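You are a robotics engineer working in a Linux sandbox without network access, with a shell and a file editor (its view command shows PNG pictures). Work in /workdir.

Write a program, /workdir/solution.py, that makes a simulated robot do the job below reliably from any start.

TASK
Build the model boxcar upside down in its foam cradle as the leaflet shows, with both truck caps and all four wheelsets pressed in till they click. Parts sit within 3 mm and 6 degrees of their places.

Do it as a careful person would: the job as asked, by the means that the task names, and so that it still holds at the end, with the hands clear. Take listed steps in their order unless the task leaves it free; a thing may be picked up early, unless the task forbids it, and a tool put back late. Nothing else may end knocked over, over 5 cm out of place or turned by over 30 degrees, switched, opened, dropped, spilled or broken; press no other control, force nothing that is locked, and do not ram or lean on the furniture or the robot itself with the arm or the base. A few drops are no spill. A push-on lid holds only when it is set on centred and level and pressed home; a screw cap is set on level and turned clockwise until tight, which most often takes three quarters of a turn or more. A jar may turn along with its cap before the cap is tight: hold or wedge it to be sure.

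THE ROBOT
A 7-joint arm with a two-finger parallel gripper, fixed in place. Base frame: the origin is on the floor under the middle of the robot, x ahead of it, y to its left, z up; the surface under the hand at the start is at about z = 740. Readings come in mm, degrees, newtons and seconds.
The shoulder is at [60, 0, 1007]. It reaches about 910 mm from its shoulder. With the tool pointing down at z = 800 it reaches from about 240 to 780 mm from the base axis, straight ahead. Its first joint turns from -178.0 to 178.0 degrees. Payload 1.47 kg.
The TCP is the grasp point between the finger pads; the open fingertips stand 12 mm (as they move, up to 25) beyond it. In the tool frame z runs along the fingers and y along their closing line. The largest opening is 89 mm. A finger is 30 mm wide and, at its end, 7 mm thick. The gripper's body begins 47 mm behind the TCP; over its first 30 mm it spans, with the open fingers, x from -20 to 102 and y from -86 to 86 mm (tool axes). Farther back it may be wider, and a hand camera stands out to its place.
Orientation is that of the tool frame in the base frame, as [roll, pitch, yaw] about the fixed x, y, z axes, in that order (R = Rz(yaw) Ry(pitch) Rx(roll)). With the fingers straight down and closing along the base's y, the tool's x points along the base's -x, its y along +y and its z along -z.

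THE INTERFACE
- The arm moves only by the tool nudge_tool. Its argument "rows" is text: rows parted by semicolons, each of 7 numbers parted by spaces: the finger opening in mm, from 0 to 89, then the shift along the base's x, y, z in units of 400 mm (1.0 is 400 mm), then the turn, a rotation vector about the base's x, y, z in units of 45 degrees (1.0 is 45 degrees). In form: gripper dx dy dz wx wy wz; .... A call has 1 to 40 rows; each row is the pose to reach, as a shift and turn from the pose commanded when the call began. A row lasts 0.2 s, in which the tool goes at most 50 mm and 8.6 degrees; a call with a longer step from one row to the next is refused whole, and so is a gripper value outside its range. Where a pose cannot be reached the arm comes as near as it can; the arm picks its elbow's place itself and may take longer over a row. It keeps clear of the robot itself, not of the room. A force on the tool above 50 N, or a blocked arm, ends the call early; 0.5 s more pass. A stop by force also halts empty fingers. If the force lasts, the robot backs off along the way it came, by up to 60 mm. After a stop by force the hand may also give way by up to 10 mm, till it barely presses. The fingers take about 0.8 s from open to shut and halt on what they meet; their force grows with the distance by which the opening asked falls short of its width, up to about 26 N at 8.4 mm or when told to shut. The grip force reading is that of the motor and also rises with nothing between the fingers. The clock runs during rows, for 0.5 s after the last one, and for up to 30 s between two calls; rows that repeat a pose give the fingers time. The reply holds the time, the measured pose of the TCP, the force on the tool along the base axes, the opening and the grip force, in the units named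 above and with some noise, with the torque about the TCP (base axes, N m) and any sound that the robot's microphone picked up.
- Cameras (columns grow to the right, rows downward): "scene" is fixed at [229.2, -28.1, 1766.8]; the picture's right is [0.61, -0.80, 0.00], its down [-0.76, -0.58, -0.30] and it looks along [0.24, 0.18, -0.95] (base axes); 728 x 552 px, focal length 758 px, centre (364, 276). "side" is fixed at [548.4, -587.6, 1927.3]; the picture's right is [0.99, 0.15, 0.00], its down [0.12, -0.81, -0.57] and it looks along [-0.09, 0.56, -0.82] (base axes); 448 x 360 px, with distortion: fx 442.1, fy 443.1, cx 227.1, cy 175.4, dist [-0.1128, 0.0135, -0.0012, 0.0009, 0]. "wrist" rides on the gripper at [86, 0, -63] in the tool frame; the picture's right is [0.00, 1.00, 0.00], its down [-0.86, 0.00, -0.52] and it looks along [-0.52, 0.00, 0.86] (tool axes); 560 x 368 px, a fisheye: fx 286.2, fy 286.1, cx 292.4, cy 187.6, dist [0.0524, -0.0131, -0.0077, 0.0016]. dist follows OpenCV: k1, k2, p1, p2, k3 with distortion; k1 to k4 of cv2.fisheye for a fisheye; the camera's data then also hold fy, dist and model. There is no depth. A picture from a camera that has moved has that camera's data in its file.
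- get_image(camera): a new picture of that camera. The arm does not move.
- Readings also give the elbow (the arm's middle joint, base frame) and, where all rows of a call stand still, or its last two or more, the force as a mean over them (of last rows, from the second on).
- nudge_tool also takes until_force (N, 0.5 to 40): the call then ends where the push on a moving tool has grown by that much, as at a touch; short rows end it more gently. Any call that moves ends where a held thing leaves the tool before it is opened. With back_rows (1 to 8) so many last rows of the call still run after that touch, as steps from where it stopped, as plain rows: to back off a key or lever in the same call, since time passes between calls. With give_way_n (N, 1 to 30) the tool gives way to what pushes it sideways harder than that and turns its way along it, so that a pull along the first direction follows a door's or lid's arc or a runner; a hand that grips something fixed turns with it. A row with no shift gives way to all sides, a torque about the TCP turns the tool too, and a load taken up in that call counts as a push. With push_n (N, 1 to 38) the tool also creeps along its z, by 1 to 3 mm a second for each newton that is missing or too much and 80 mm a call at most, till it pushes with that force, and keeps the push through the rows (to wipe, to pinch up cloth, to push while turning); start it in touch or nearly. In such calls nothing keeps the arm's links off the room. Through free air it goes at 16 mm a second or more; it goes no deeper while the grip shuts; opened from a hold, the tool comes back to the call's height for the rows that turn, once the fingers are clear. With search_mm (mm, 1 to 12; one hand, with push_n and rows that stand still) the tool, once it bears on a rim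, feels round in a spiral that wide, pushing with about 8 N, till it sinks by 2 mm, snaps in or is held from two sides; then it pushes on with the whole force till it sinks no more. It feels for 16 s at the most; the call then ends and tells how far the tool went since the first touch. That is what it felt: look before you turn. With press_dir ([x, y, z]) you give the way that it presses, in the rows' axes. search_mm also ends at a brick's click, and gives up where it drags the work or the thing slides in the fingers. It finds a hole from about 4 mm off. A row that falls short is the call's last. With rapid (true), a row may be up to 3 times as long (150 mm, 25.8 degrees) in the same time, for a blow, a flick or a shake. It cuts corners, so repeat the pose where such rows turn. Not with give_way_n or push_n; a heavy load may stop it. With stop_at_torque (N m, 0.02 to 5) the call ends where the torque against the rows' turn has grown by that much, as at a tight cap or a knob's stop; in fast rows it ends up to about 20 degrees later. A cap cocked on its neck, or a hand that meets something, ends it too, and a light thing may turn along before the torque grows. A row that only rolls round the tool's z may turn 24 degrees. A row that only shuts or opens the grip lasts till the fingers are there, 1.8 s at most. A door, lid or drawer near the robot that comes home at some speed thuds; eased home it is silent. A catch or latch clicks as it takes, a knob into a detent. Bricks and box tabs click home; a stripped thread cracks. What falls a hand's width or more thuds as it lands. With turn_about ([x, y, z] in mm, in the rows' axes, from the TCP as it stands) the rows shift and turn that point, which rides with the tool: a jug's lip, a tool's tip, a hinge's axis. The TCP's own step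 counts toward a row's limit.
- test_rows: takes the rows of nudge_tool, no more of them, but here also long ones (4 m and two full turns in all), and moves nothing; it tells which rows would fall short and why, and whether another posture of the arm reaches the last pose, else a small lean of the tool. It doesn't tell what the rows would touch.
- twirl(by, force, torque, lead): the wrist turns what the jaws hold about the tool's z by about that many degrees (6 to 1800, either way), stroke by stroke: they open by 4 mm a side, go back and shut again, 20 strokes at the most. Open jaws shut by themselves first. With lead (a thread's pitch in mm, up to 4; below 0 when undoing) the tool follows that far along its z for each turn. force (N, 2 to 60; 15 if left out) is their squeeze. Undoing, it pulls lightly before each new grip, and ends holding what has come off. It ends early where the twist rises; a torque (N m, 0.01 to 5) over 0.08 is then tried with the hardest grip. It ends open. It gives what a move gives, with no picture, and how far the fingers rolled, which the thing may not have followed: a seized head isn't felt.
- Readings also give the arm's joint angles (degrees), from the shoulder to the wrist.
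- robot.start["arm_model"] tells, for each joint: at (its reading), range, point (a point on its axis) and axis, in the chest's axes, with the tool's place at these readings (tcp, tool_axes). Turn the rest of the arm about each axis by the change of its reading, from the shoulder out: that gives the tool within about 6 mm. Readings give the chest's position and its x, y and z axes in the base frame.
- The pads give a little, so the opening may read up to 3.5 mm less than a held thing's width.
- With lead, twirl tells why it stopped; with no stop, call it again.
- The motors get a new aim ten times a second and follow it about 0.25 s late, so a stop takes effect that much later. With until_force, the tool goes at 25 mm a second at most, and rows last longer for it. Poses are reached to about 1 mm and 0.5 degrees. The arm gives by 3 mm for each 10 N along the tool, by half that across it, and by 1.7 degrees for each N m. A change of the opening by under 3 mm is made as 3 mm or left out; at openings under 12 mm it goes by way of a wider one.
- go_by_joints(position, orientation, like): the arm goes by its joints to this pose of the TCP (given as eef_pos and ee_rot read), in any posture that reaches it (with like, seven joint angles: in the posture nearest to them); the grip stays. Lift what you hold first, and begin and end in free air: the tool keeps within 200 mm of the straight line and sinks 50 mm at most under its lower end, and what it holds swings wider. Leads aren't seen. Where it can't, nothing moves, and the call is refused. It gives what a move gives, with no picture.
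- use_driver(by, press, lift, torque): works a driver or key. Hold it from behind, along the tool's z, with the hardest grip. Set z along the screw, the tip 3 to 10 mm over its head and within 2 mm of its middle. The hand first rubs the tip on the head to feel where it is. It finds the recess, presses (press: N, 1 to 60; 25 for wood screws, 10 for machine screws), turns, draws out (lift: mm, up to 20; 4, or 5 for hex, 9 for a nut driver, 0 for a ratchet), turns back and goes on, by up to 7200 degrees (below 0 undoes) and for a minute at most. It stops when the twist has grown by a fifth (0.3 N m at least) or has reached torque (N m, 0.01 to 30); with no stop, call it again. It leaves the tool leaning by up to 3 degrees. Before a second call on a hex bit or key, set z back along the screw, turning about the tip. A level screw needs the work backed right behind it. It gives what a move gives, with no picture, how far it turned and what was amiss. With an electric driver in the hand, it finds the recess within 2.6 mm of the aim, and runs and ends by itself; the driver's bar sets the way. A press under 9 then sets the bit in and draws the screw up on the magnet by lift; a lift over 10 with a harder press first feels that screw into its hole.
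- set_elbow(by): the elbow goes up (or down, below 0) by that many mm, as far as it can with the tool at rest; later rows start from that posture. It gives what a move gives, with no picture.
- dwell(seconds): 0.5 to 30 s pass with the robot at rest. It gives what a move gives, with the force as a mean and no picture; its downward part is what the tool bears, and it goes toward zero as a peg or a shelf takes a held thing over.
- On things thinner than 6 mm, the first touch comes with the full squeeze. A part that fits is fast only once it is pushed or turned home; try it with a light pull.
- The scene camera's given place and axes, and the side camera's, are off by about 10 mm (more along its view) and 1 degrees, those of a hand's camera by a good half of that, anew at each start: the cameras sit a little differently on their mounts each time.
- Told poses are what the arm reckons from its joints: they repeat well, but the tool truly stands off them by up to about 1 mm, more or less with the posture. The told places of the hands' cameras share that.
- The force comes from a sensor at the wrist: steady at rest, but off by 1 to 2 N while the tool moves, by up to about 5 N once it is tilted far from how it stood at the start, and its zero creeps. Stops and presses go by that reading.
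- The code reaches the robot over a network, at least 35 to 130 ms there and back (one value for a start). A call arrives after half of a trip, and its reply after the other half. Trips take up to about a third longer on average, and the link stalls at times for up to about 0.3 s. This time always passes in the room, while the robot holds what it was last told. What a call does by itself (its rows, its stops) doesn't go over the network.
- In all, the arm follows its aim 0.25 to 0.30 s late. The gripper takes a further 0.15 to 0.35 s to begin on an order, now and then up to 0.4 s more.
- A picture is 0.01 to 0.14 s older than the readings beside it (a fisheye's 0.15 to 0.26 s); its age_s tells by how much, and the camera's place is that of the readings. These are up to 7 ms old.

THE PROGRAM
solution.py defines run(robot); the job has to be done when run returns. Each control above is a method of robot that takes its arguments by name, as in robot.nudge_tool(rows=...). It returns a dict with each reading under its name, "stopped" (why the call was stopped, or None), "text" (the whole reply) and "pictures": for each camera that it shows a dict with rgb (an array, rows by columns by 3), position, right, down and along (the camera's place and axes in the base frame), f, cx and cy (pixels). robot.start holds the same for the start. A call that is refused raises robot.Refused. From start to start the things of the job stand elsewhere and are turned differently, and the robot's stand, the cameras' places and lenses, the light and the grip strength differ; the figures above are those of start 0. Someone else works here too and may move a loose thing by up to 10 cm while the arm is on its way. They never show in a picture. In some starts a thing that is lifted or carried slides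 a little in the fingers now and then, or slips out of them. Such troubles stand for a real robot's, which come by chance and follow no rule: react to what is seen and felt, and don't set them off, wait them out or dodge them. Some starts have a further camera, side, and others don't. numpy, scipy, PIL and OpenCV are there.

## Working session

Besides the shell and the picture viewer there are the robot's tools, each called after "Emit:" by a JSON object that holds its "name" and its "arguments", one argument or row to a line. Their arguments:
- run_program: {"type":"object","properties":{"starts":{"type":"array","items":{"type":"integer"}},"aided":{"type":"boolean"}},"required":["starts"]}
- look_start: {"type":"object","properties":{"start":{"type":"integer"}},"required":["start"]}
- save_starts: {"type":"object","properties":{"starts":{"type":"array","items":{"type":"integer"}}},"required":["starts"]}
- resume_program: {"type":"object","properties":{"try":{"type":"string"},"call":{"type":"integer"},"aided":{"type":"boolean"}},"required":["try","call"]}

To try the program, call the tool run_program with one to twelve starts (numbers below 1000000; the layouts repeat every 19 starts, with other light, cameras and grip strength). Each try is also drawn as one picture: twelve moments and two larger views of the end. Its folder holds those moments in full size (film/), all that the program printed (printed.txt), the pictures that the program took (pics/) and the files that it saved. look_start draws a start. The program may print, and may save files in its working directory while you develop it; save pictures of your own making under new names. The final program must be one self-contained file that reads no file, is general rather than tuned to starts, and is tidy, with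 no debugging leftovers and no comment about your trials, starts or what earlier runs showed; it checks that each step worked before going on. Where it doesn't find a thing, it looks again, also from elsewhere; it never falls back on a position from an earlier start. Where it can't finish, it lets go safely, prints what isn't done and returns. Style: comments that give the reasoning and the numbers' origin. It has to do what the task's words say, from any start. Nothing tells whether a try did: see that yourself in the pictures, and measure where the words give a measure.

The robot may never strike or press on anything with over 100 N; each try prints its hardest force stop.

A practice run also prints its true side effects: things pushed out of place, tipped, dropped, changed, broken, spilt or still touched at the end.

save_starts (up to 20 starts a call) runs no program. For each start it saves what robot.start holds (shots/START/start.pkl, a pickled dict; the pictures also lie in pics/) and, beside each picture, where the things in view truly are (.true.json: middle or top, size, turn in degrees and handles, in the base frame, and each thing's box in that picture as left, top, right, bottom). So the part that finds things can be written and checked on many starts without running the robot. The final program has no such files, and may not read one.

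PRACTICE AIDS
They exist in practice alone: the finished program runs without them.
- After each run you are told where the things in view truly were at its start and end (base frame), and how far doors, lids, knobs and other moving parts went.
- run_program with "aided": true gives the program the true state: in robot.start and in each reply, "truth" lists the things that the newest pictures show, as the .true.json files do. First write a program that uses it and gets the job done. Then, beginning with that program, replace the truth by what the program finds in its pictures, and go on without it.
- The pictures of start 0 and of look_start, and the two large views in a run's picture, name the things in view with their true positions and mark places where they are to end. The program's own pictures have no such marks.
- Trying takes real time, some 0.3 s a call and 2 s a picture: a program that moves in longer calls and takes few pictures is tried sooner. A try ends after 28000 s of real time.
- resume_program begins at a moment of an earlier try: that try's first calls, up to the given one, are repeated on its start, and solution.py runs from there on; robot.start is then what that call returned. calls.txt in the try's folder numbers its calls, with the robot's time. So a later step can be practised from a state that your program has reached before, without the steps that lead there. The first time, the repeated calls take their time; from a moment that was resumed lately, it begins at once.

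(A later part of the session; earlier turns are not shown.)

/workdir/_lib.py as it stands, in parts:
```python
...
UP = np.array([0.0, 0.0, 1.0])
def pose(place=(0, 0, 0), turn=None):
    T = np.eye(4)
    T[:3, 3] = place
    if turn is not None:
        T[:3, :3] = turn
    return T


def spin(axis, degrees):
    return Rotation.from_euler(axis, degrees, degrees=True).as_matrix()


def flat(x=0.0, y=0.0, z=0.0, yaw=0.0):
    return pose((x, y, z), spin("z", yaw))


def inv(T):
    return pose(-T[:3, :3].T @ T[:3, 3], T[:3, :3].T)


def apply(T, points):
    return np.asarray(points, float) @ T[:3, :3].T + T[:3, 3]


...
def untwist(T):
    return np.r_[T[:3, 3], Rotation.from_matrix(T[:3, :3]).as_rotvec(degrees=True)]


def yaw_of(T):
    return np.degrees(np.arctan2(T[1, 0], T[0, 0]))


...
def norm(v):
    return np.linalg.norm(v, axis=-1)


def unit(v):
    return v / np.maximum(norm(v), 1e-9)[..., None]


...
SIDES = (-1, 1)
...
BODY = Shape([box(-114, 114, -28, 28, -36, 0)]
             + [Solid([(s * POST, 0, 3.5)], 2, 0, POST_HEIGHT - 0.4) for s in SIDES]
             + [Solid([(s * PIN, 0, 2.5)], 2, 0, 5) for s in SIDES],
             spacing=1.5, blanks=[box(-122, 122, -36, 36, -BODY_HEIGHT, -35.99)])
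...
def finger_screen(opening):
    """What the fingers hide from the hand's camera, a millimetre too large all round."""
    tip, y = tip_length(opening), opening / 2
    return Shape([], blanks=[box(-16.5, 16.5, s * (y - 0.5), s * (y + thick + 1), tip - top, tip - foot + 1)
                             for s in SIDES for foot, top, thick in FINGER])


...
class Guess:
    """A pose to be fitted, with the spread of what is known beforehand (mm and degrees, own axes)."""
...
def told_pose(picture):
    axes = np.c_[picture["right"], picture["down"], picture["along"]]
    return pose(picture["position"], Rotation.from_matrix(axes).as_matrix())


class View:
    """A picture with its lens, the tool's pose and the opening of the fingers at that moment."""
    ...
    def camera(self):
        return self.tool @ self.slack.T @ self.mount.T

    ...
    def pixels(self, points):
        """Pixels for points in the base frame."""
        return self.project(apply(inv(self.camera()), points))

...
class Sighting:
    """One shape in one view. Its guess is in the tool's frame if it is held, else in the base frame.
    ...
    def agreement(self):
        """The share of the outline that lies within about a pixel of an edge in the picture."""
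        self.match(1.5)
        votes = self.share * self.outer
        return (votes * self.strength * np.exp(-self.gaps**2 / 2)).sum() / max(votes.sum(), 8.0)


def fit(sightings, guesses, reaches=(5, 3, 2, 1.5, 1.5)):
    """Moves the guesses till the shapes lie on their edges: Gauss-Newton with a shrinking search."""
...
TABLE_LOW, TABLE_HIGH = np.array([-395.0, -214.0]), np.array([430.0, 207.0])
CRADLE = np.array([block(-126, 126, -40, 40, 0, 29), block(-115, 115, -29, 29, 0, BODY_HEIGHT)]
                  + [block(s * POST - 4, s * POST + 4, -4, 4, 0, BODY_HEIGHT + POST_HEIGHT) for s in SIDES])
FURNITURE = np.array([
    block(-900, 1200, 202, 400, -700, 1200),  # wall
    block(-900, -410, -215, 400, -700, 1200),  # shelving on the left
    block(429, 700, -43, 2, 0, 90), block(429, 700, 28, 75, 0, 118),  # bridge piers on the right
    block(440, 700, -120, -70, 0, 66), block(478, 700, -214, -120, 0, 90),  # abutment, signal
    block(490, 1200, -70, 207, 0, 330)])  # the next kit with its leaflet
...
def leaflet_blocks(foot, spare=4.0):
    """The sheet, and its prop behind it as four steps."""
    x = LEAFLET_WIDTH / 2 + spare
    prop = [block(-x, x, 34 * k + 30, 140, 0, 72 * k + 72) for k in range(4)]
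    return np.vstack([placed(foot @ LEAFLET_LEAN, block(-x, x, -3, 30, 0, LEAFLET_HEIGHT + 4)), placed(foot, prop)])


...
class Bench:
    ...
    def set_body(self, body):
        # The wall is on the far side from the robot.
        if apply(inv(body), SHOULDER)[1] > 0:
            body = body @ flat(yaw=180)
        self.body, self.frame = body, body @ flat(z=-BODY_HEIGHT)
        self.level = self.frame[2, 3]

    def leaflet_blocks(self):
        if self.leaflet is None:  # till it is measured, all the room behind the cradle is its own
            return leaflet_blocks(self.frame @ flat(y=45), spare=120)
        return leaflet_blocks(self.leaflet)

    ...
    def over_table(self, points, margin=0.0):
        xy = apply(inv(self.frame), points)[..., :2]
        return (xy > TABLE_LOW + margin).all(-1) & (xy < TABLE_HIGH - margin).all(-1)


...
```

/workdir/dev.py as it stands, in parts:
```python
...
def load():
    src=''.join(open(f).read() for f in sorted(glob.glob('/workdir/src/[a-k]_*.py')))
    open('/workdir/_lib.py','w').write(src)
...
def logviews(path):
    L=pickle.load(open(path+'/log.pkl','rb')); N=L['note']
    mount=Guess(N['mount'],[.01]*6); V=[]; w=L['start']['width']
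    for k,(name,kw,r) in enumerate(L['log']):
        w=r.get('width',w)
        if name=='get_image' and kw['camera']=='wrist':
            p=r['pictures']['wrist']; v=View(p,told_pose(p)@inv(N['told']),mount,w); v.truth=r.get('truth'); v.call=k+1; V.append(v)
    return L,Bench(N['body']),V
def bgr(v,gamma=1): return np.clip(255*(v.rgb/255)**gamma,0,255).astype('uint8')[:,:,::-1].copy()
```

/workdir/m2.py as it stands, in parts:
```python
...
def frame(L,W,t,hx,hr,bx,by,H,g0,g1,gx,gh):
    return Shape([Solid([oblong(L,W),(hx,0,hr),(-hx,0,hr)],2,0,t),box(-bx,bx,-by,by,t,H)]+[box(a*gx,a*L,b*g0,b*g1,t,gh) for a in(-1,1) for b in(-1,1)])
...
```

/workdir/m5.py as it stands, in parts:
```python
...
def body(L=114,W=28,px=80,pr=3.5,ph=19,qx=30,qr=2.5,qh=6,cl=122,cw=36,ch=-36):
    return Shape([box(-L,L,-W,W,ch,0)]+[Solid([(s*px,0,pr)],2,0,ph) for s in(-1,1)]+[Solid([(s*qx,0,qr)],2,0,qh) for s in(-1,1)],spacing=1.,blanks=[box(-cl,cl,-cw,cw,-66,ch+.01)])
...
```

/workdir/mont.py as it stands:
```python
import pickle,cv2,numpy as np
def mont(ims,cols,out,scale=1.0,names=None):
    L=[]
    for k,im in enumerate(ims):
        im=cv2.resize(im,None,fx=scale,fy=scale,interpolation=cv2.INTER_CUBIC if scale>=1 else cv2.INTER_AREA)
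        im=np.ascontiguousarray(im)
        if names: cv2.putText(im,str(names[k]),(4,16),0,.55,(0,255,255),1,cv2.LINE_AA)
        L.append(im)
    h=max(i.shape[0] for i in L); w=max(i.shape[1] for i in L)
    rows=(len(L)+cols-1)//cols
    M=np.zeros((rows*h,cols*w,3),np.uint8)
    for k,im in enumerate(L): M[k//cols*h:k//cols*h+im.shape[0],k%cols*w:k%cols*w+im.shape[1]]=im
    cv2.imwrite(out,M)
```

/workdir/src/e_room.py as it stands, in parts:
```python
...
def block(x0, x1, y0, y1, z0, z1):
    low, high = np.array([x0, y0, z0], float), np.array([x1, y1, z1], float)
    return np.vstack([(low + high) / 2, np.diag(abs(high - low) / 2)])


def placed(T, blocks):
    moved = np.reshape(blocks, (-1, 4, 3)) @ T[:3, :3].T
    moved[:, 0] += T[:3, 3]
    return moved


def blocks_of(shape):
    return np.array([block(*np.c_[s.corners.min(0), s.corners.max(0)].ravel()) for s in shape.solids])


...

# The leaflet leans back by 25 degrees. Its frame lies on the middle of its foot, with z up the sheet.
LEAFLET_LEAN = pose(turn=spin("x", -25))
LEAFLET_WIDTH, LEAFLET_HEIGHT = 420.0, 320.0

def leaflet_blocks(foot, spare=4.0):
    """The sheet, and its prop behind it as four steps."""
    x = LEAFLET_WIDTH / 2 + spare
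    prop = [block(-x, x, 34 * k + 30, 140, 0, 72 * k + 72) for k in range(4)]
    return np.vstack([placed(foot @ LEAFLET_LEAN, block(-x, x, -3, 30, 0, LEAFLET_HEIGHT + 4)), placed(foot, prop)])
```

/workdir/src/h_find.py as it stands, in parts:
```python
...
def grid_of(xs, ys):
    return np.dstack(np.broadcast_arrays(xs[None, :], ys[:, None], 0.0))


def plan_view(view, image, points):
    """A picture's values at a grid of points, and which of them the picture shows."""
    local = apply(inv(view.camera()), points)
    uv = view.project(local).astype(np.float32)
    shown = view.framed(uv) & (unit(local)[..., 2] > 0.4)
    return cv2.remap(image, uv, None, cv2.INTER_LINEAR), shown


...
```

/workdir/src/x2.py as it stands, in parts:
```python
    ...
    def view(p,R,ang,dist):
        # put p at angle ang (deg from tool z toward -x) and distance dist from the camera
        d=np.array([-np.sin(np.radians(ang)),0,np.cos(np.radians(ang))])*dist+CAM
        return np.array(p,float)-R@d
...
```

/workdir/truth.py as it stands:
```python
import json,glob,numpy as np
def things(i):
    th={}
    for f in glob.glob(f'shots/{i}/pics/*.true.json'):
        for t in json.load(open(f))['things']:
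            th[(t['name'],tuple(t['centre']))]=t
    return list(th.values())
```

View /workdir/v/a.png

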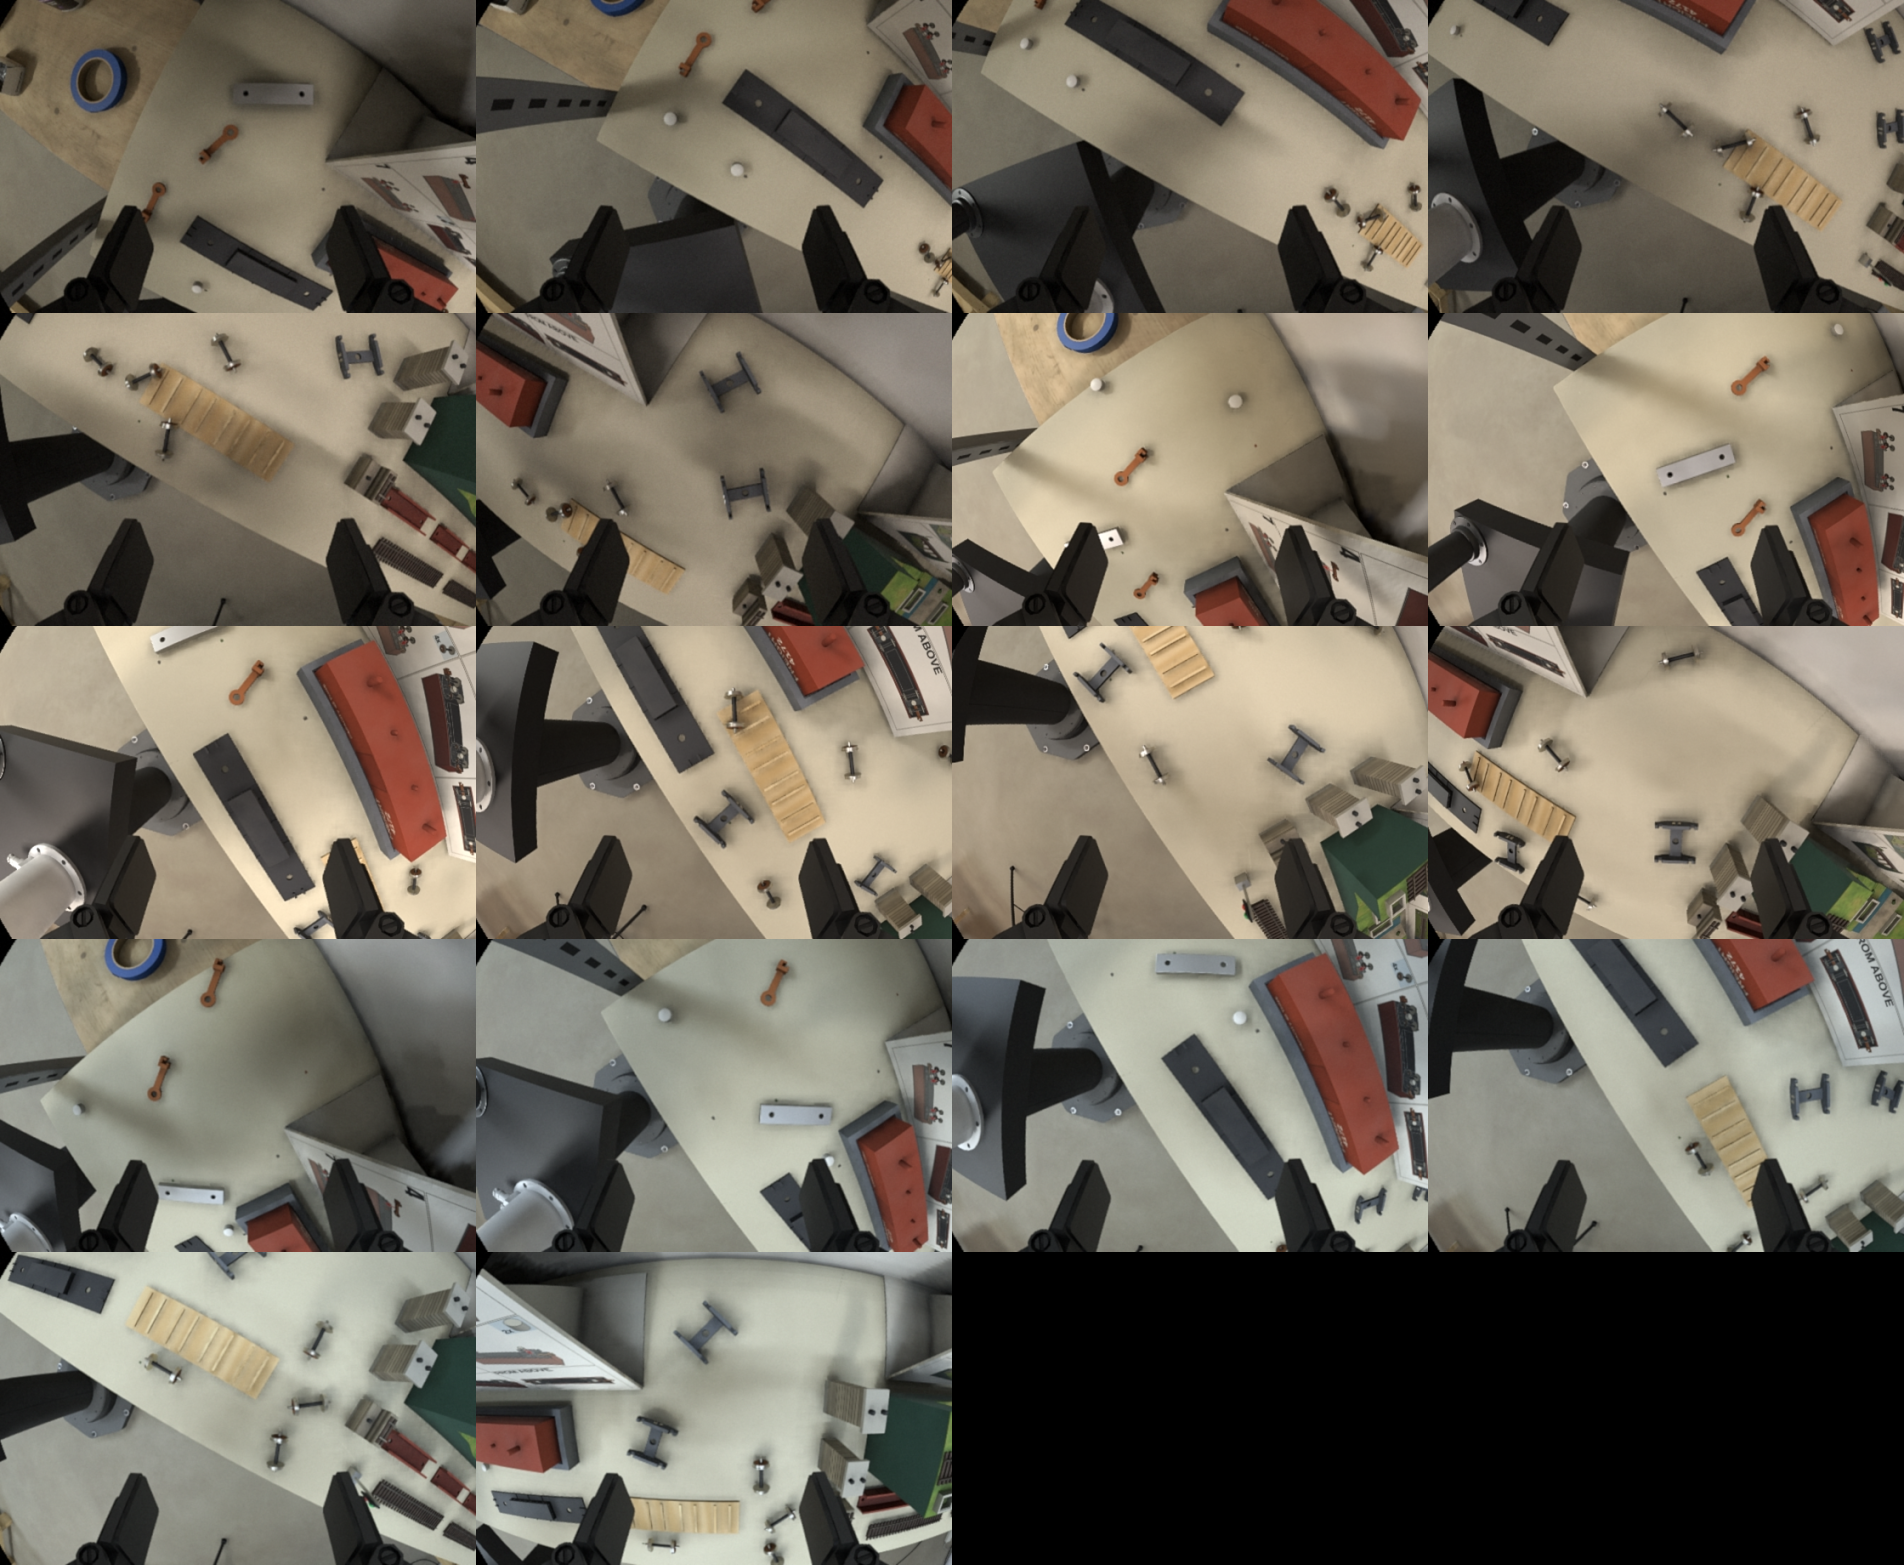

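```bash
cd /workdir; cat >> src/h_find.py <<'E'
def hidden(points, eye, blocks):
    """Which points have one of the blocks between themselves and the eye."""
    result = np.zeros(points.shape[:-1], bool)
    for middle, *halves in blocks:
        to_block = np.linalg.inv(halves).astype(np.float32)
        start = (eye - middle).astype(np.float32) @ to_block
        run = (points - eye).astype(np.float32) @ to_block + 1e-9
        t0, t1 = (-1 - start) / run, (1 - start) / run
        result |= np.maximum(np.minimum(t0, t1).max(-1), 0) < np.minimum(np.maximum(t0, t1).min(-1), 1)
    return result


def fingers_in(view):
    return placed(view.tool, [bounds(s) for s in finger_screen(round(view.opening)).blanks])


def line_score(view, points, along):
    """How well each point lies on an edge of the picture that runs in its direction: 0 to 1."""
    gx, gy = (cv2.Sobel(view.tones, -1, *d) / 8 for d in ((1, 0), (0, 1)))
    tensor = cv2.GaussianBlur(np.dstack([(a * b).sum(-1) for a, b in ((gx, gx), (gx, gy), (gy, gy))]), (0, 0), 1)
    values, shown = plan_view(view, tensor, points)
    x, y = np.moveaxis(unit(view.pixels(points + along) - view.pixels(points)), -1, 0)
    xx, xy, yy = np.moveaxis(values, -1, 0)
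    across = xx * y * y - 2 * xy * x * y + yy * x * x
    return shown * (across / (xx + yy + 9)) ** 4


def find_leaflet(views, bench):
    """The pose of the leaflet's foot, from its lower edge first and then from its sides, and a score."""
    def best(feet, points, along):
        sheets = np.array(feet) @ LEAFLET_LEAN
        at = np.einsum("nij,mj->nmi", sheets[:, :3, :3], points) + sheets[:, None, :3, 3]
        direction = (sheets[:, :3, :3] @ along)[:, None]
        scores = np.mean([line_score(view, at, direction) for view in views], axis=0).mean(1)
        return feet[scores.argmax()], scores.max()

    half = LEAFLET_WIDTH / 2
    foot = [(s * x, 0, 1) for s in SIDES for x in np.arange(130, half + 60, 4)]
    T, _ = best([bench.frame @ flat(0, y, 0, yaw) for y in np.arange(44, 110, 1.5) for yaw in np.arange(-8, 8.1, 0.5)],
                foot, (1, 0, 0))
    sides = [(s * half, 0, z) for s in SIDES for z in np.arange(4, 200, 4)]
    return best([T @ flat(x, y) for x in np.arange(-150, 150, 1.0) for y in (-3, 0, 3)], sides, (0, 0, 1))


E
python - <<'E'
s=open('/workdir/src/e_room.py').read()
s=s.replace('''def blocks_of(shape):
    return np.array([block(*np.c_[s.corners.min(0), s.corners.max(0)].ravel()) for s in shape.solids])
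''','''def bounds(solid):
    return block(*np.c_[solid.corners.min(0), solid.corners.max(0)].ravel())


@functools.lru_cache(None)
def blocks_of(shape):
    return np.array([bounds(solid) for solid in shape.solids])
''')
open('/workdir/src/e_room.py','w').write(s)
E
cat > t_leaf.py <<'E'
from dev import *
from truth import things
import time
for p in sorted(glob.glob('runs/007*')):
    s=int(p.split('start')[1])
    if s==27: continue
    L,b,V=logviews(p); t=time.time()
    T,sc=find_leaflet(V[3:],b)
    tr=[t for v in V for t in v.truth if t['name']=='boxcar leaflet']+[t for t in things(s%19) if t['name']=='boxcar leaflet']
    G=flat(*tr[0]['centre'][:2],b.level,tr[0]['yaw'])@flat(y=-68) if tr else T
    print(s,untwist(inv(b.frame)@T)[[0,1,5]],untwist(inv(b.frame)@G)[[0,1,5]],round(sc,2),round(time.time()-t,1))
E
python t_leaf.py
```

```text
20 [85.02 65.74  0.5 ] [79.92 68.86  0.48] 0.06 0.6
21 [36.99 71.85 -1.  ] [26.74 64.   -2.21] 0.04 0.5
22 [ 7.05 66.62  1.  ] [ 3.52 65.7   0.05] 0.05 0.6
24 [32.13 62.74  4.  ] [28.58 56.68  1.21] 0.06 0.6
28 [ 4.05 63.57  1.  ] [ 1.54 65.45  1.26] 0.09 0.5
31 [ 0.97 70.99 -0.5 ] [ 0.52 73.72 -0.22] 0.05 0.5
32 [ 1. 71.  0.] [ 1.16 74.47 -0.15] 0.05 0.5
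34 [-27.91  58.27   1.5 ] [-30.67  59.06   0.54] 0.03 0.5
35 [28.72 88.02  4.  ] [18.02 61.   -1.81] 0.05 0.5
```

```bash
cd /workdir; cat >> dev.py <<'E'
def wire(im,v,blocks,col=(0,255,0),scale=1):
    for b in np.reshape(blocks,(-1,4,3)):
        s=np.array(list(itertools.product((-1,1),repeat=3))); c=b[0]+s@b[1:]
        for i in range(8):
            for j in range(i):
                if (s[i]!=s[j]).sum()==1:
                    P=np.linspace(c[i],c[j],60); Pc=apply(inv(v.camera()),P); uv=v.pixels(P)[unit(Pc)[:,2]>.4]
                    cv2.polylines(im,[(((uv+.5)*scale-.5)*16).astype('int32')],False,col,1,cv2.LINE_AA,4)
def recal(L,b,V):
    N=L['note']; mount=Guess(N['told'],[8,8,8,.6,.6,.6]); mount.T=N['mount'].copy()
    for v in V: v.mount=mount; v.slack=Guess(np.eye(4),[.4,.4,.4,.05,.05,.05])
    g=Guess(b.body,[30,30,.001,.001,.001,10]); S=[Sighting(v,BODY,g) for v in V]
    fit(S,[g,mount]+[v.slack for v in V],(3,3,2,1.5,1.5)); b.set_body(g.T); return [round(s.agreement(),2) for s in S]
E
cat > t_leaf2.py <<'E'
from dev import *
from truth import things
ims=[]
for p in sorted(glob.glob('runs/007*')):
    s=int(p.split('start')[1])
    if s==27: continue
    L,b,V=logviews(p); a=recal(L,b,V)
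    T,sc=find_leaflet(V[3:],b)
    tr=[t for v in V for t in v.truth if t['name']=='boxcar leaflet']+[t for t in things(s%19) if t['name']=='boxcar leaflet']
    G=flat(*tr[0]['centre'][:2],b.level,tr[0]['yaw'])@flat(y=-68)
    print(s,b.body[:2,3],round(yaw_of(b.body),2),np.array(a),untwist(inv(b.frame)@T)[[0,1,5]],untwist(inv(b.frame)@G)[[0,1,5]],round(sc,2))
    if s in(21,35):
        for v in (V[0],V[3],V[8]):
            im=cv2.resize(bgr(v,.8),None,fx=1.15,fy=1.15,interpolation=cv2.INTER_CUBIC); wire(im,v,placed(G@LEAFLET_LEAN,block(-210,210,0,.01,0,320)),scale=1.15); ims.append(im)
mont(ims,3,'v/a.png')
E
python t_leaf2.py
```

```text
20 [388.9 374.5] -45.04 [0.85 0.89 0.87 0.74 0.74 0.81 0.88 0.   0.9 ] [75.81 65.8   4.  ] [80.29 68.24  0.04] 0.09
21 [460.14 233.05] -45.04 [0.91 0.93 0.92 0.88 0.87 0.87 0.96 0.   0.93] [39.02 75.16 -0.5 ] [26.51 64.15 -1.96] 0.05
22 [529.97 304.06] -45.03 [0.89 0.93 0.9  0.89 0.81 0.84 0.8  0.   0.84] [ 7.03 66.56  0.5 ] [ 3.56 65.63  0.03] 0.05
24 [539.46  89.54] -90.05 [0.9  0.9  0.87 0.84 0.73 0.83 0.94 0.   0.93] [31.13 62.67  4.  ] [28.68 56.58  1.05] 0.06
28 [459.09 304.19] -45.0 [0.92 0.92 0.92 0.91 0.9  0.88 0.87 0.   0.94] [ 3.03 63.53  0.5 ] [ 1.96 65.45  1.  ] 0.09
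31 [ 439.14 -209.85] -89.95 [0.93 0.93 0.92 0.64 0.88 0.81 0.98 0.   0.79] [ 1.  72.5  0. ] [ 0.21 73.86 -0.05] 0.05
32 [387.52 375.19] -44.93 [0.91 0.91 0.9  0.87 0.77 0.84 0.98 0.   0.89] [ 1.  69.5  0. ] [ 1.28 74.33 -0.07] 0.06
34 [540.59  89.73] -90.03 [0.85 0.88 0.9  0.9  0.73 0.8  0.9  0.   0.9 ] [-56.98  63.51   1.5 ] [-30.3   59.4    0.03] 0.03
35 [565.68 198.42] -44.95 [0.9  0.92 0.91 0.9  0.86 0.86 0.67 0.   0.89] [20.   68.17  0.5 ] [17.08 61.33 -1.05] 0.06
```

View /workdir/v/a.png

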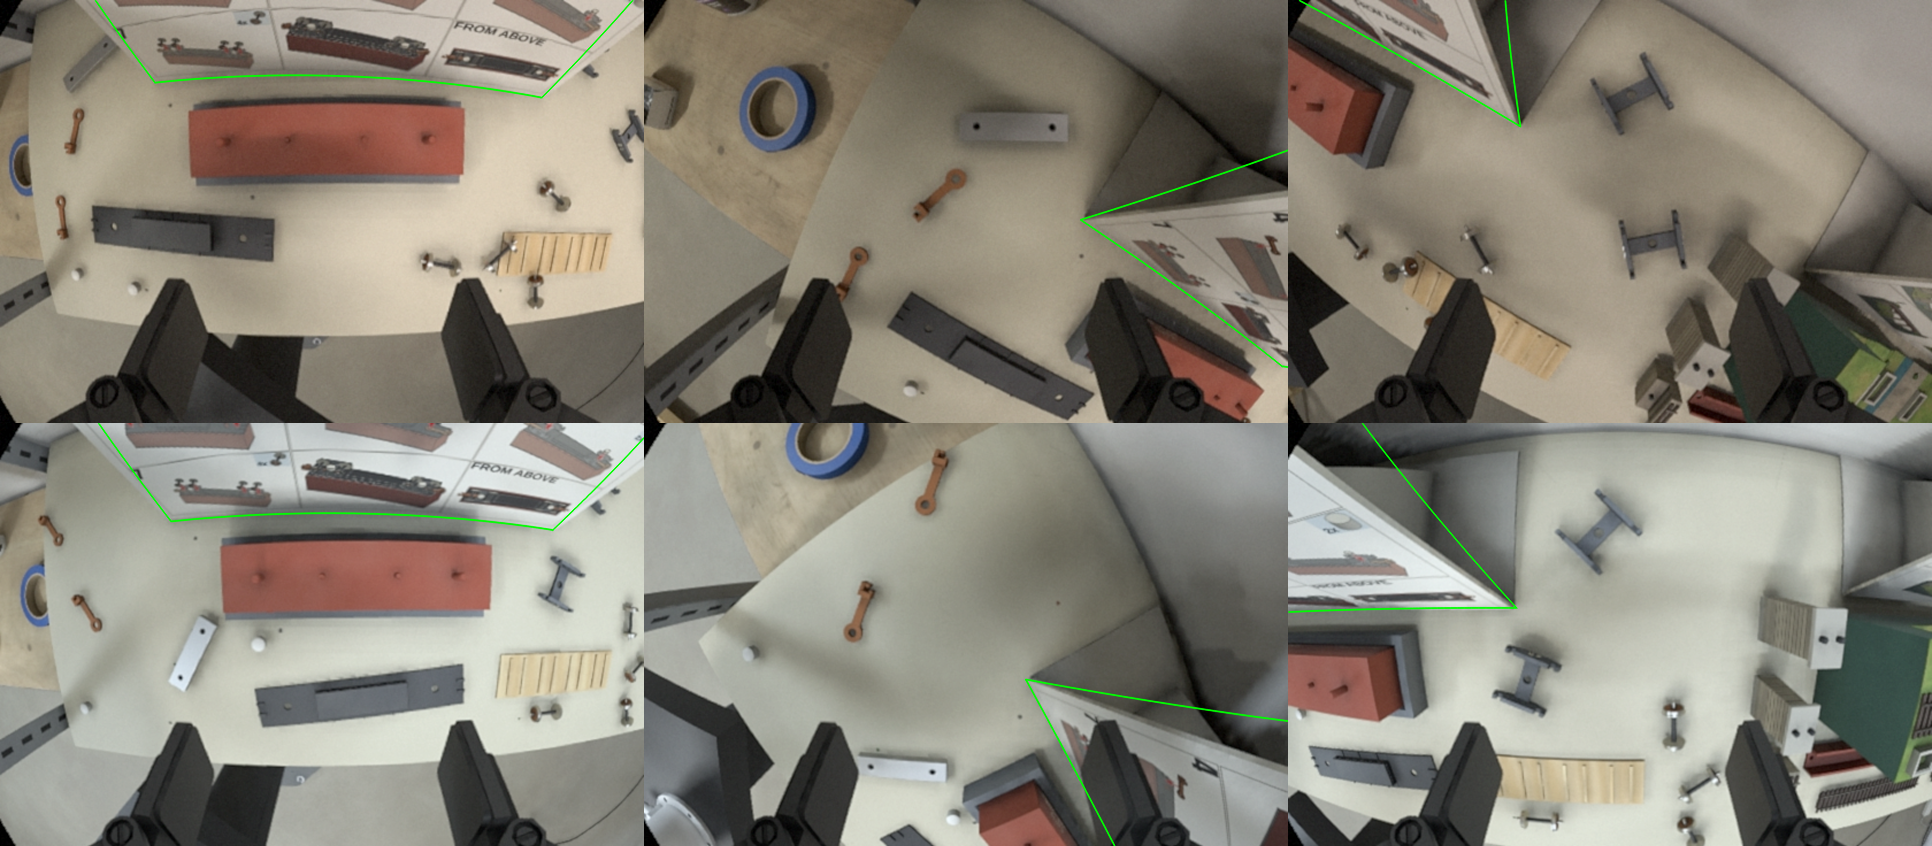

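```bash
cd /workdir; cat > t_leaf3.py <<'E'
from dev import *
from truth import things
tot=0; leans=np.arange(8,28,.5); offs=np.arange(-6,8,1.); ims=[]
for p in sorted(glob.glob('runs/007*')):
    s=int(p.split('start')[1])
    if s==27: continue
    L,b,V=logviews(p); a=recal(L,b,V)
    tr=[t for v in V for t in v.truth if t['name']=='boxcar leaflet']+[t for t in things(s%19) if t['name']=='boxcar leaflet']
    G=flat(*tr[0]['centre'][:2],b.level,tr[0]['yaw'])@flat(y=-68)
    sheets=np.array([G@flat(y=o)@pose(turn=spin('x',-l)) for l in leans for o in offs])
    pts=[(q*210,0,z) for q in SIDES for z in np.arange(4,200,4)]
    at=np.einsum("nij,mj->nmi", sheets[:, :3, :3], pts) + sheets[:, None, :3, 3]
    sc=np.mean([line_score(v,at,sheets[:,None,:3,2]) for v in V],0).mean(1).reshape(len(leans),-1); tot=tot+sc
    i,j=np.unravel_index(sc.argmax(),sc.shape); print(s,leans[i],offs[j],sc.max().round(3),tr[0]['size'])
i,j=np.unravel_index(tot.argmax(),tot.shape); print(leans[i],offs[j])
st=pickle.load(open('shots/0/start.pkl','rb'))
for i,c in ((9,'scene'),(8,'scene'),(12,'scene')):
    st=pickle.load(open(f'shots/{i}/start.pkl','rb')); t=[t for t in things(i) if t['name']=='boxcar leaflet'][0]
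    G=flat(*t['centre'][:2],740,t['yaw'])@flat(y=-68); p=st['pictures'][c]; v=View(p,told_pose(p),Guess(np.eye(4),[1]*6)); im=bgr(v)
    wire(im,v,placed(G@pose(turn=spin('x',-15)),block(-210,210,0,.01,0,300))); ims.append(im)
mont(ims,3,'v/a.png',.8)
E
python t_leaf3.py
```

```text
20 18.0 -2.0 0.129 [420.0, 136.0, 290.0]
21 18.0 -1.0 0.151 [420.0, 136.0, 290.0]
22 18.0 -2.0 0.153 [420.0, 136.0, 290.0]
24 18.0 -2.0 0.166 [420.0, 136.0, 290.0]
28 19.5 -2.0 0.182 [420.0, 136.0, 290.0]
31 18.0 -2.0 0.15 [420.0, 136.0, 290.0]
32 18.5 -2.0 0.128 [420.0, 136.0, 290.0]
34 17.5 0.0 0.126 [420.0, 136.0, 290.0]
35 18.5 -1.0 0.186 [420.0, 136.0, 290.0]
18.0 -1.0
```

View /workdir/v/a.png

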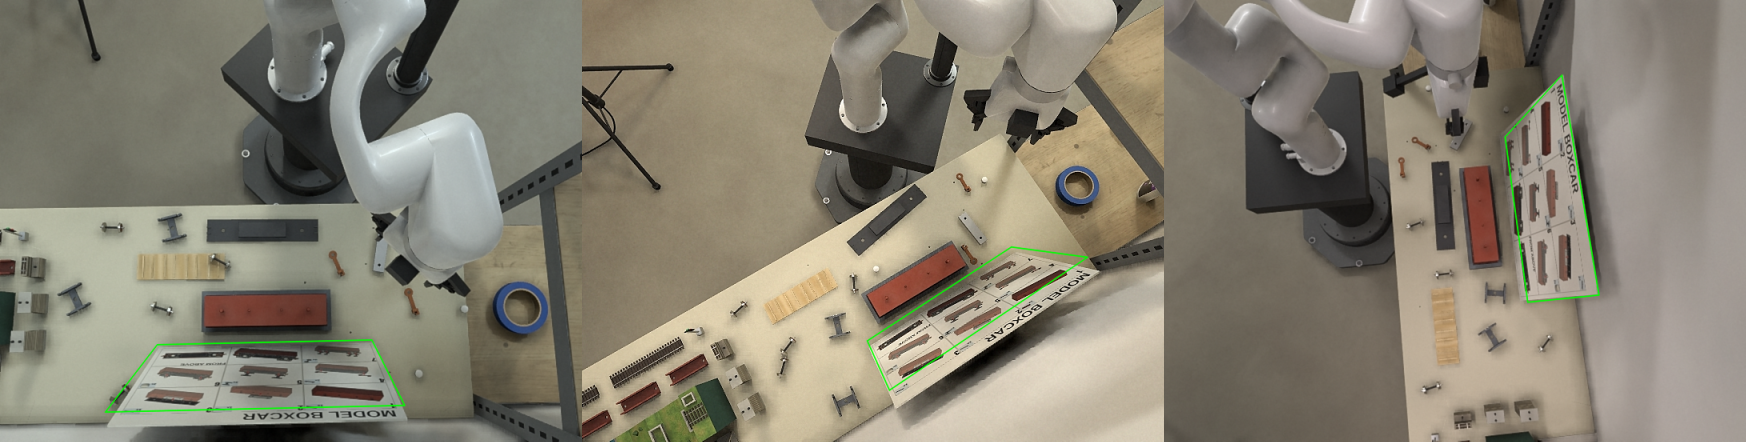

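```bash
cd /workdir; python - <<'E'
s=open('/workdir/src/e_room.py').read()
s=s.replace("leans back by 25 degrees","leans back by 18 degrees").replace('spin("x", -25)','spin("x", -18)').replace("420.0, 320.0","420.0, 305.0").replace("34 * k + 30, 140","23 * k + 25, 140")
open('/workdir/src/e_room.py','w').write(s)
s=open('/workdir/src/h_find.py').read()
a=s.index("def find_leaflet")
s=s[:a]+'''def find_leaflet(views, bench):
    """The pose of the leaflet's foot: roughly by its lower edge alone, then with its two sides."""
    def best(feet, lines):
        points, along = (np.einsum("nij,mj->nmi", (np.array(feet) @ LEAFLET_LEAN)[:, :3, :3], vectors)
                         for vectors in zip(*lines))
        points += np.array(feet)[:, None, :3, 3]
        scores = sum(line_score(view, points, along).mean(1) for view in views)
        return feet[scores.argmax()], scores.max()

    half = LEAFLET_WIDTH / 2
    edge = [((x, 0, 0), (1, 0, 0)) for x in np.linspace(-half, half, 50)]
    sides = [((s * half, 0, z), (0, 0, 1)) for s in SIDES for z in np.linspace(4, 200, 40)]
    T, _ = best([bench.frame @ flat(0, y, 0, yaw) for y in np.arange(44, 120, 1.5) for yaw in np.arange(-9, 9, 0.5)],
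                edge)
    T, _ = best([T @ flat(x, y) for x in np.arange(-180, 180, 1.5) for y in range(-9, 10, 3)], edge + sides)
    return best([T @ flat(x, y, 0, yaw / 2) for x, y, yaw in itertools.product(range(-4, 5), repeat=3)], edge + sides)


'''
open('/workdir/src/h_find.py','w').write(s)
E
sed -i 's/find_leaflet(V\[3:\],b)/find_leaflet(V,b)/; s/np.array(a),//' t_leaf2.py; time python t_leaf2.py
```

```text
20 [388.9 374.5] -45.04 [31.5 44.   0. ] [80.29 68.24  0.04] 1.03
21 [460.14 233.05] -45.04 [42. 44.  0.] [26.51 64.15 -1.96] 1.12
22 [529.97 304.06] -45.03 [-20.5  45.    0.5] [ 3.56 65.63  0.03] 1.18
24 [539.46  89.54] -90.05 [40.  45.5  1. ] [28.68 56.58  1.05] 1.22
28 [459.09 304.19] -45.0 [ 3.04 67.53 -0.  ] [ 1.96 65.45  1.  ] 1.93
31 [ 439.14 -209.85] -89.95 [ 2.  75.5 -0.5] [ 0.21 73.86 -0.05] 1.92
32 [387.52 375.19] -44.93 [ 0.49 74.5  -0.5 ] [ 1.28 74.33 -0.07] 1.92
34 [540.59  89.73] -90.03 [-17.99  75.03   1.  ] [-30.3   59.4    0.03] 1.25
35 [565.68 198.42] -44.95 [16.02 71.78  1.5 ] [17.08 61.33 -1.05] 1.74
real	0m18.161s
user	0m18.233s
sys	0m0.212s
```

```bash
cd /workdir; python - <<'E'
s=open('/workdir/src/h_find.py').read()
a=s.index("def find_leaflet")
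s=s[:a]+'''def find_leaflet(views, bench):
    """The pose of the leaflet's foot, or None. At each lower corner three straight edges meet."""
    corners = []
    for side in SIDES:
        spots = grid_of(side * np.arange(60, 360, 2.0), np.arange(42, 130, 2.0)).reshape(-1, 1, 3)
        scores = 1.0
        for way, length in (((-side, 0, 0), 70), ((0, 1, 0), 110), (LEAFLET_LEAN[:3, 2], 150)):
            points = apply(bench.frame, spots + np.outer(np.linspace(4, length, 16), way))
            scores *= 0.1 + sum(line_score(view, points, bench.frame[:3, :3] @ way).mean(1) for view in views)
        corners.append(spots[scores.argmax(), 0])
    x, y, _ = corners[1] - corners[0]
    if abs(np.hypot(x, y) - LEAFLET_WIDTH) > 10:
        return None
    return bench.frame @ flat(*np.mean(corners, axis=0), np.degrees(np.arctan2(y, x)))


'''
open('/workdir/src/h_find.py','w').write(s)
E
cat > t_leaf2.py <<'E'
from dev import *
from truth import things
for p in sorted(glob.glob('runs/007*')):
    s=int(p.split('start')[1])
    if s==27: continue
    L,b,V=logviews(p); a=recal(L,b,V)
    T=find_leaflet(V,b)
    tr=[t for v in V for t in v.truth if t['name']=='boxcar leaflet']+[t for t in things(s%19) if t['name']=='boxcar leaflet']
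    G=flat(*tr[0]['centre'][:2],b.level,tr[0]['yaw'])@flat(y=-68)
    print(s,None if T is None else untwist(inv(b.frame)@T)[[0,1,5]],untwist(inv(b.frame)@G)[[0,1,5]])
E
time python t_leaf2.py
```

```text
20 [80. 68.  0.] [80.29 68.24  0.04]
21 [29.   67.   -2.47] [26.51 64.15 -1.96]
22 None [ 3.56 65.63  0.03]
24 [28.   56.    0.55] [28.68 56.58  1.05]
28 [ 1.   66.    0.54] [ 1.96 65.45  1.  ]
31 [ 0.   75.    0.27] [ 0.21 73.86 -0.05]
32 None [ 1.28 74.33 -0.07]
34 [-30.  60.   0.] [-30.3   59.4    0.03]
35 [17.   62.   -1.09] [17.08 61.33 -1.05]
real	0m25.889s
user	0m26.030s
sys	0m0.404s
```

```bash
cd /workdir; python - <<'E'
s=open('/workdir/src/h_find.py').read()
a=s.index("def find_leaflet")
s=s[:a]+'''def find_leaflet(views, bench):
    """The pose of the leaflet's foot, or None. At each of its lower corners three straight edges meet."""
    corners, merits = [], []
    for side in SIDES:
        spots = grid_of(side * np.arange(60, 360, 2.0), np.arange(42, 130, 2.0)).reshape(-1, 3)
        scores = 1.0
        for way, length in (((-side, 0, 0), 70), ((0, 1, 0), 110), (LEAFLET_LEAN[:3, 2], 150)):
            points = apply(bench.frame, spots[:, None] + np.outer(np.linspace(4, length, 16), way))
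            scores *= 0.1 + sum(line_score(view, points, bench.frame[:3, :3] @ way).mean(1) for view in views)
        best = np.argsort(scores)[-500:]
        corners.append(spots[best])
        merits.append(scores[best])
    spans = corners[1][None] - corners[0][:, None]
    pairs = np.outer(*merits) * (abs(norm(spans) - LEAFLET_WIDTH) < 3)
    left, right = np.unravel_index(pairs.argmax(), pairs.shape)
    print(pairs.max(), merits[0][left], merits[0].max(), merits[1][right], merits[1].max(), corners[0][-1], corners[1][-1])
    if pairs.max() < 1:
        return None
    x, y, _ = spans[left, right]
    return bench.frame @ flat(*(corners[0][left] + corners[1][right]) / 2, np.degrees(np.arctan2(y, x)))


'''
open('/workdir/src/h_find.py','w').write(s)
E
python t_leaf2.py
```

```text
0.6737198637165884 1.0346185417699838 1.0346185417699838 0.6511770633493728 0.6511770633493728 [-130.   68.    0.] [290.  68.   0.]
20 None [80.29 68.24  0.04]
1.4659443502795761 0.7510431418769739 0.7510431418769739 1.9518776865679817 1.9518776865679817 [-180.   76.    0.] [238.  58.   0.]
21 [29.   67.   -2.47] [26.51 64.15 -1.96]
4.5318029429277775 1.5025192825429534 2.0790129227325975 3.0161362956073905 3.0161362956073905 [-74.  86.   0.] [214.  66.   0.]
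22 [ 3. 66.  0.] [ 3.56 65.63  0.03]
4.350277603581078 2.0400919868945007 2.0400919868945007 2.13239286832513 2.13239286832513 [-182.   54.    0.] [238.  58.   0.]
24 [28.   56.    0.55] [28.68 56.58  1.05]
49.877006727291246 6.12697793981968 6.12697793981968 8.140555950615868 8.140555950615868 [-210.   64.    0.] [212.  68.   0.]
28 [ 1.   66.    0.54] [ 1.96 65.45  1.  ]
7.596113201234215 2.2438609866423347 2.2438609866423347 3.3852868989896185 3.3852868989896185 [-210.   74.    0.] [210.  76.   0.]
31 [ 0.   75.    0.27] [ 0.21 73.86 -0.05]
3.846935646924363 0.8271157308798315 1.3882648221066274 4.6510246429870765 4.6510246429870765 [-72.  80.   0.] [210.  74.   0.]
32 [ 1.   75.   -0.27] [ 1.28 74.33 -0.07]
4.081299226745679 2.263053924955649 2.263053924955649 1.8034476252375045 1.8034476252375045 [-240.   60.    0.] [180.  60.   0.]
34 [-30.  60.   0.] [-30.3   59.4    0.03]
23.676367752873087 4.543017291386841 4.543017291386841 5.211595341660131 5.211595341660131 [-194.   66.    0.] [228.  58.   0.]
35 [17.   62.   -1.09] [17.08 61.33 -1.05]
```

```bash
cd /workdir; python - <<'E'
s=open('/workdir/src/h_find.py').read()
s=s.replace("    print(pairs.max(), merits[0][left], merits[0].max(), merits[1][right], merits[1].max(), corners[0][-1], corners[1][-1])\n    if pairs.max() < 1:\n",
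"    rival = pairs[norm(corners[0] - corners[0][left]) > 15].max()\n    print(pairs.max(), rival)\n    if pairs.max() <= 2 * rival:\n")
s=s.replace("(xx + yy + 9)) ** 4","(xx + yy + 2)) ** 6")
open('/workdir/src/h_find.py','w').write(s)
E
python t_leaf2.py
```

```text
3.0797062392038894 1.974886061884952
20 None [80.29 68.24  0.04]
4.602455045748256 0.5733847328748671
21 [29.   67.   -2.47] [26.51 64.15 -1.96]
16.511773364624275 0.40750720451656625
22 [ 3. 66.  0.] [ 3.56 65.63  0.03]
13.02429178101532 0.922155923845909
24 [28.   56.    0.55] [28.68 56.58  1.05]
93.49345463217938 6.490923499704741
28 [ 1.   66.    0.54] [ 1.96 65.45  1.  ]
16.366667092110063 1.1023295321140216
31 [ 0.   75.    0.27] [ 0.21 73.86 -0.05]
6.435640030412505 0.19373732351454226
32 [ 2.   75.   -0.27] [ 1.28 74.33 -0.07]
12.484109639683114 0.8204638352904017
34 [-29.    61.     0.27] [-30.3   59.4    0.03]
58.54363529722654 5.729512069523114
35 [17.   62.   -1.09] [17.08 61.33 -1.05]
```

```bash
cd /workdir; sed -i '/print(pairs.max(), rival)/d' src/h_find.py; cat >> src/h_find.py <<'E'
class Plan:
    """A picture laid flat on the table, as maps of how it differs from the bare table's colour."""

    STEP, HEIGHT = 1.5, 6.0

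    def __init__(self, view, bench):
        self.view, eye = view, view.camera()[:3, 3]
        x, y, z = apply(inv(bench.frame), eye)
        xs, ys = (np.arange(max(low - 12, at - 1.3 * z), min(high + 12, at + 1.3 * z), self.STEP)
                  for at, low, high in zip((x, y), TABLE_LOW, TABLE_HIGH))
        self.points = apply(bench.frame, grid_of(xs, ys) + self.HEIGHT * UP)
        logs, shown = plan_view(view, np.log(cv2.GaussianBlur(view.rgb, (0, 0), 0.7) + 6), self.points)
        shown &= unit(eye - self.points)[..., 2] > 0.55
        fixed = np.vstack([placed(bench.frame, np.vstack([CRADLE, FURNITURE[2:]])), fingers_in(view),
                           bench.leaflet_blocks()])
        shown[shown] = ~hidden(self.points[shown], eye, fixed)
        self.shown = shown
        r, g, b = np.moveaxis(logs, -1, 0)
        tints = np.dstack([g, r - g, b - (r + g) / 2])
        # The table's own colour: first its median, then a local mean over what is near that median.
        table = shown & bench.over_table(self.points, 3)
        usual = np.median(tints[table], axis=0) if table.any() else np.zeros(3)
        bare = (table & (abs(tints - usual) < (0.8, 0.05, 0.06)).all(-1)).astype(np.float32)[..., None]
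        sums = cv2.GaussianBlur(np.dstack([tints * bare, bare]), (0, 0), 8)
        light, red, blue = np.moveaxis(tints - (sums[..., :3] + 0.01 * usual) / (sums[..., 3:] + 0.01), -1, 0)
        self.raw = np.dstack([light, red, blue])


E
cat > t_plan.py <<'E'
from dev import *
import time
ims=[]
for s,ks in ((21,(3,6,8)),(28,(3,6)),(35,(5,)),(20,(3,7)),(34,(4,7))):
    L,b,V=logviews(f'runs/007_start{s}'); recal(L,b,V); b.leaflet=find_leaflet(V,b)
    pickle.dump(b.leaflet,open(f'runs/007_start{s}/leaf.pkl','wb'))
    for k in ks:
        t=time.time(); P=Plan(V[k],b); print(time.time()-t)
        R=P.raw*P.shown[...,None]
        ims.append(np.clip(np.dstack([R[...,2]*500,R[...,0]*110,R[...,1]*400])+128,0,255).astype('uint8')[::-1])
mont(ims,4,'v/a.png',1)
E
python t_plan.py
```

```text
0.1760709285736084
0.17855310440063477
0.16583871841430664
0.1736128330230713
0.19322490692138672
0.1929638385772705
0.16362237930297852
0.11570286750793457
0.1392974853515625
0.11040544509887695
```

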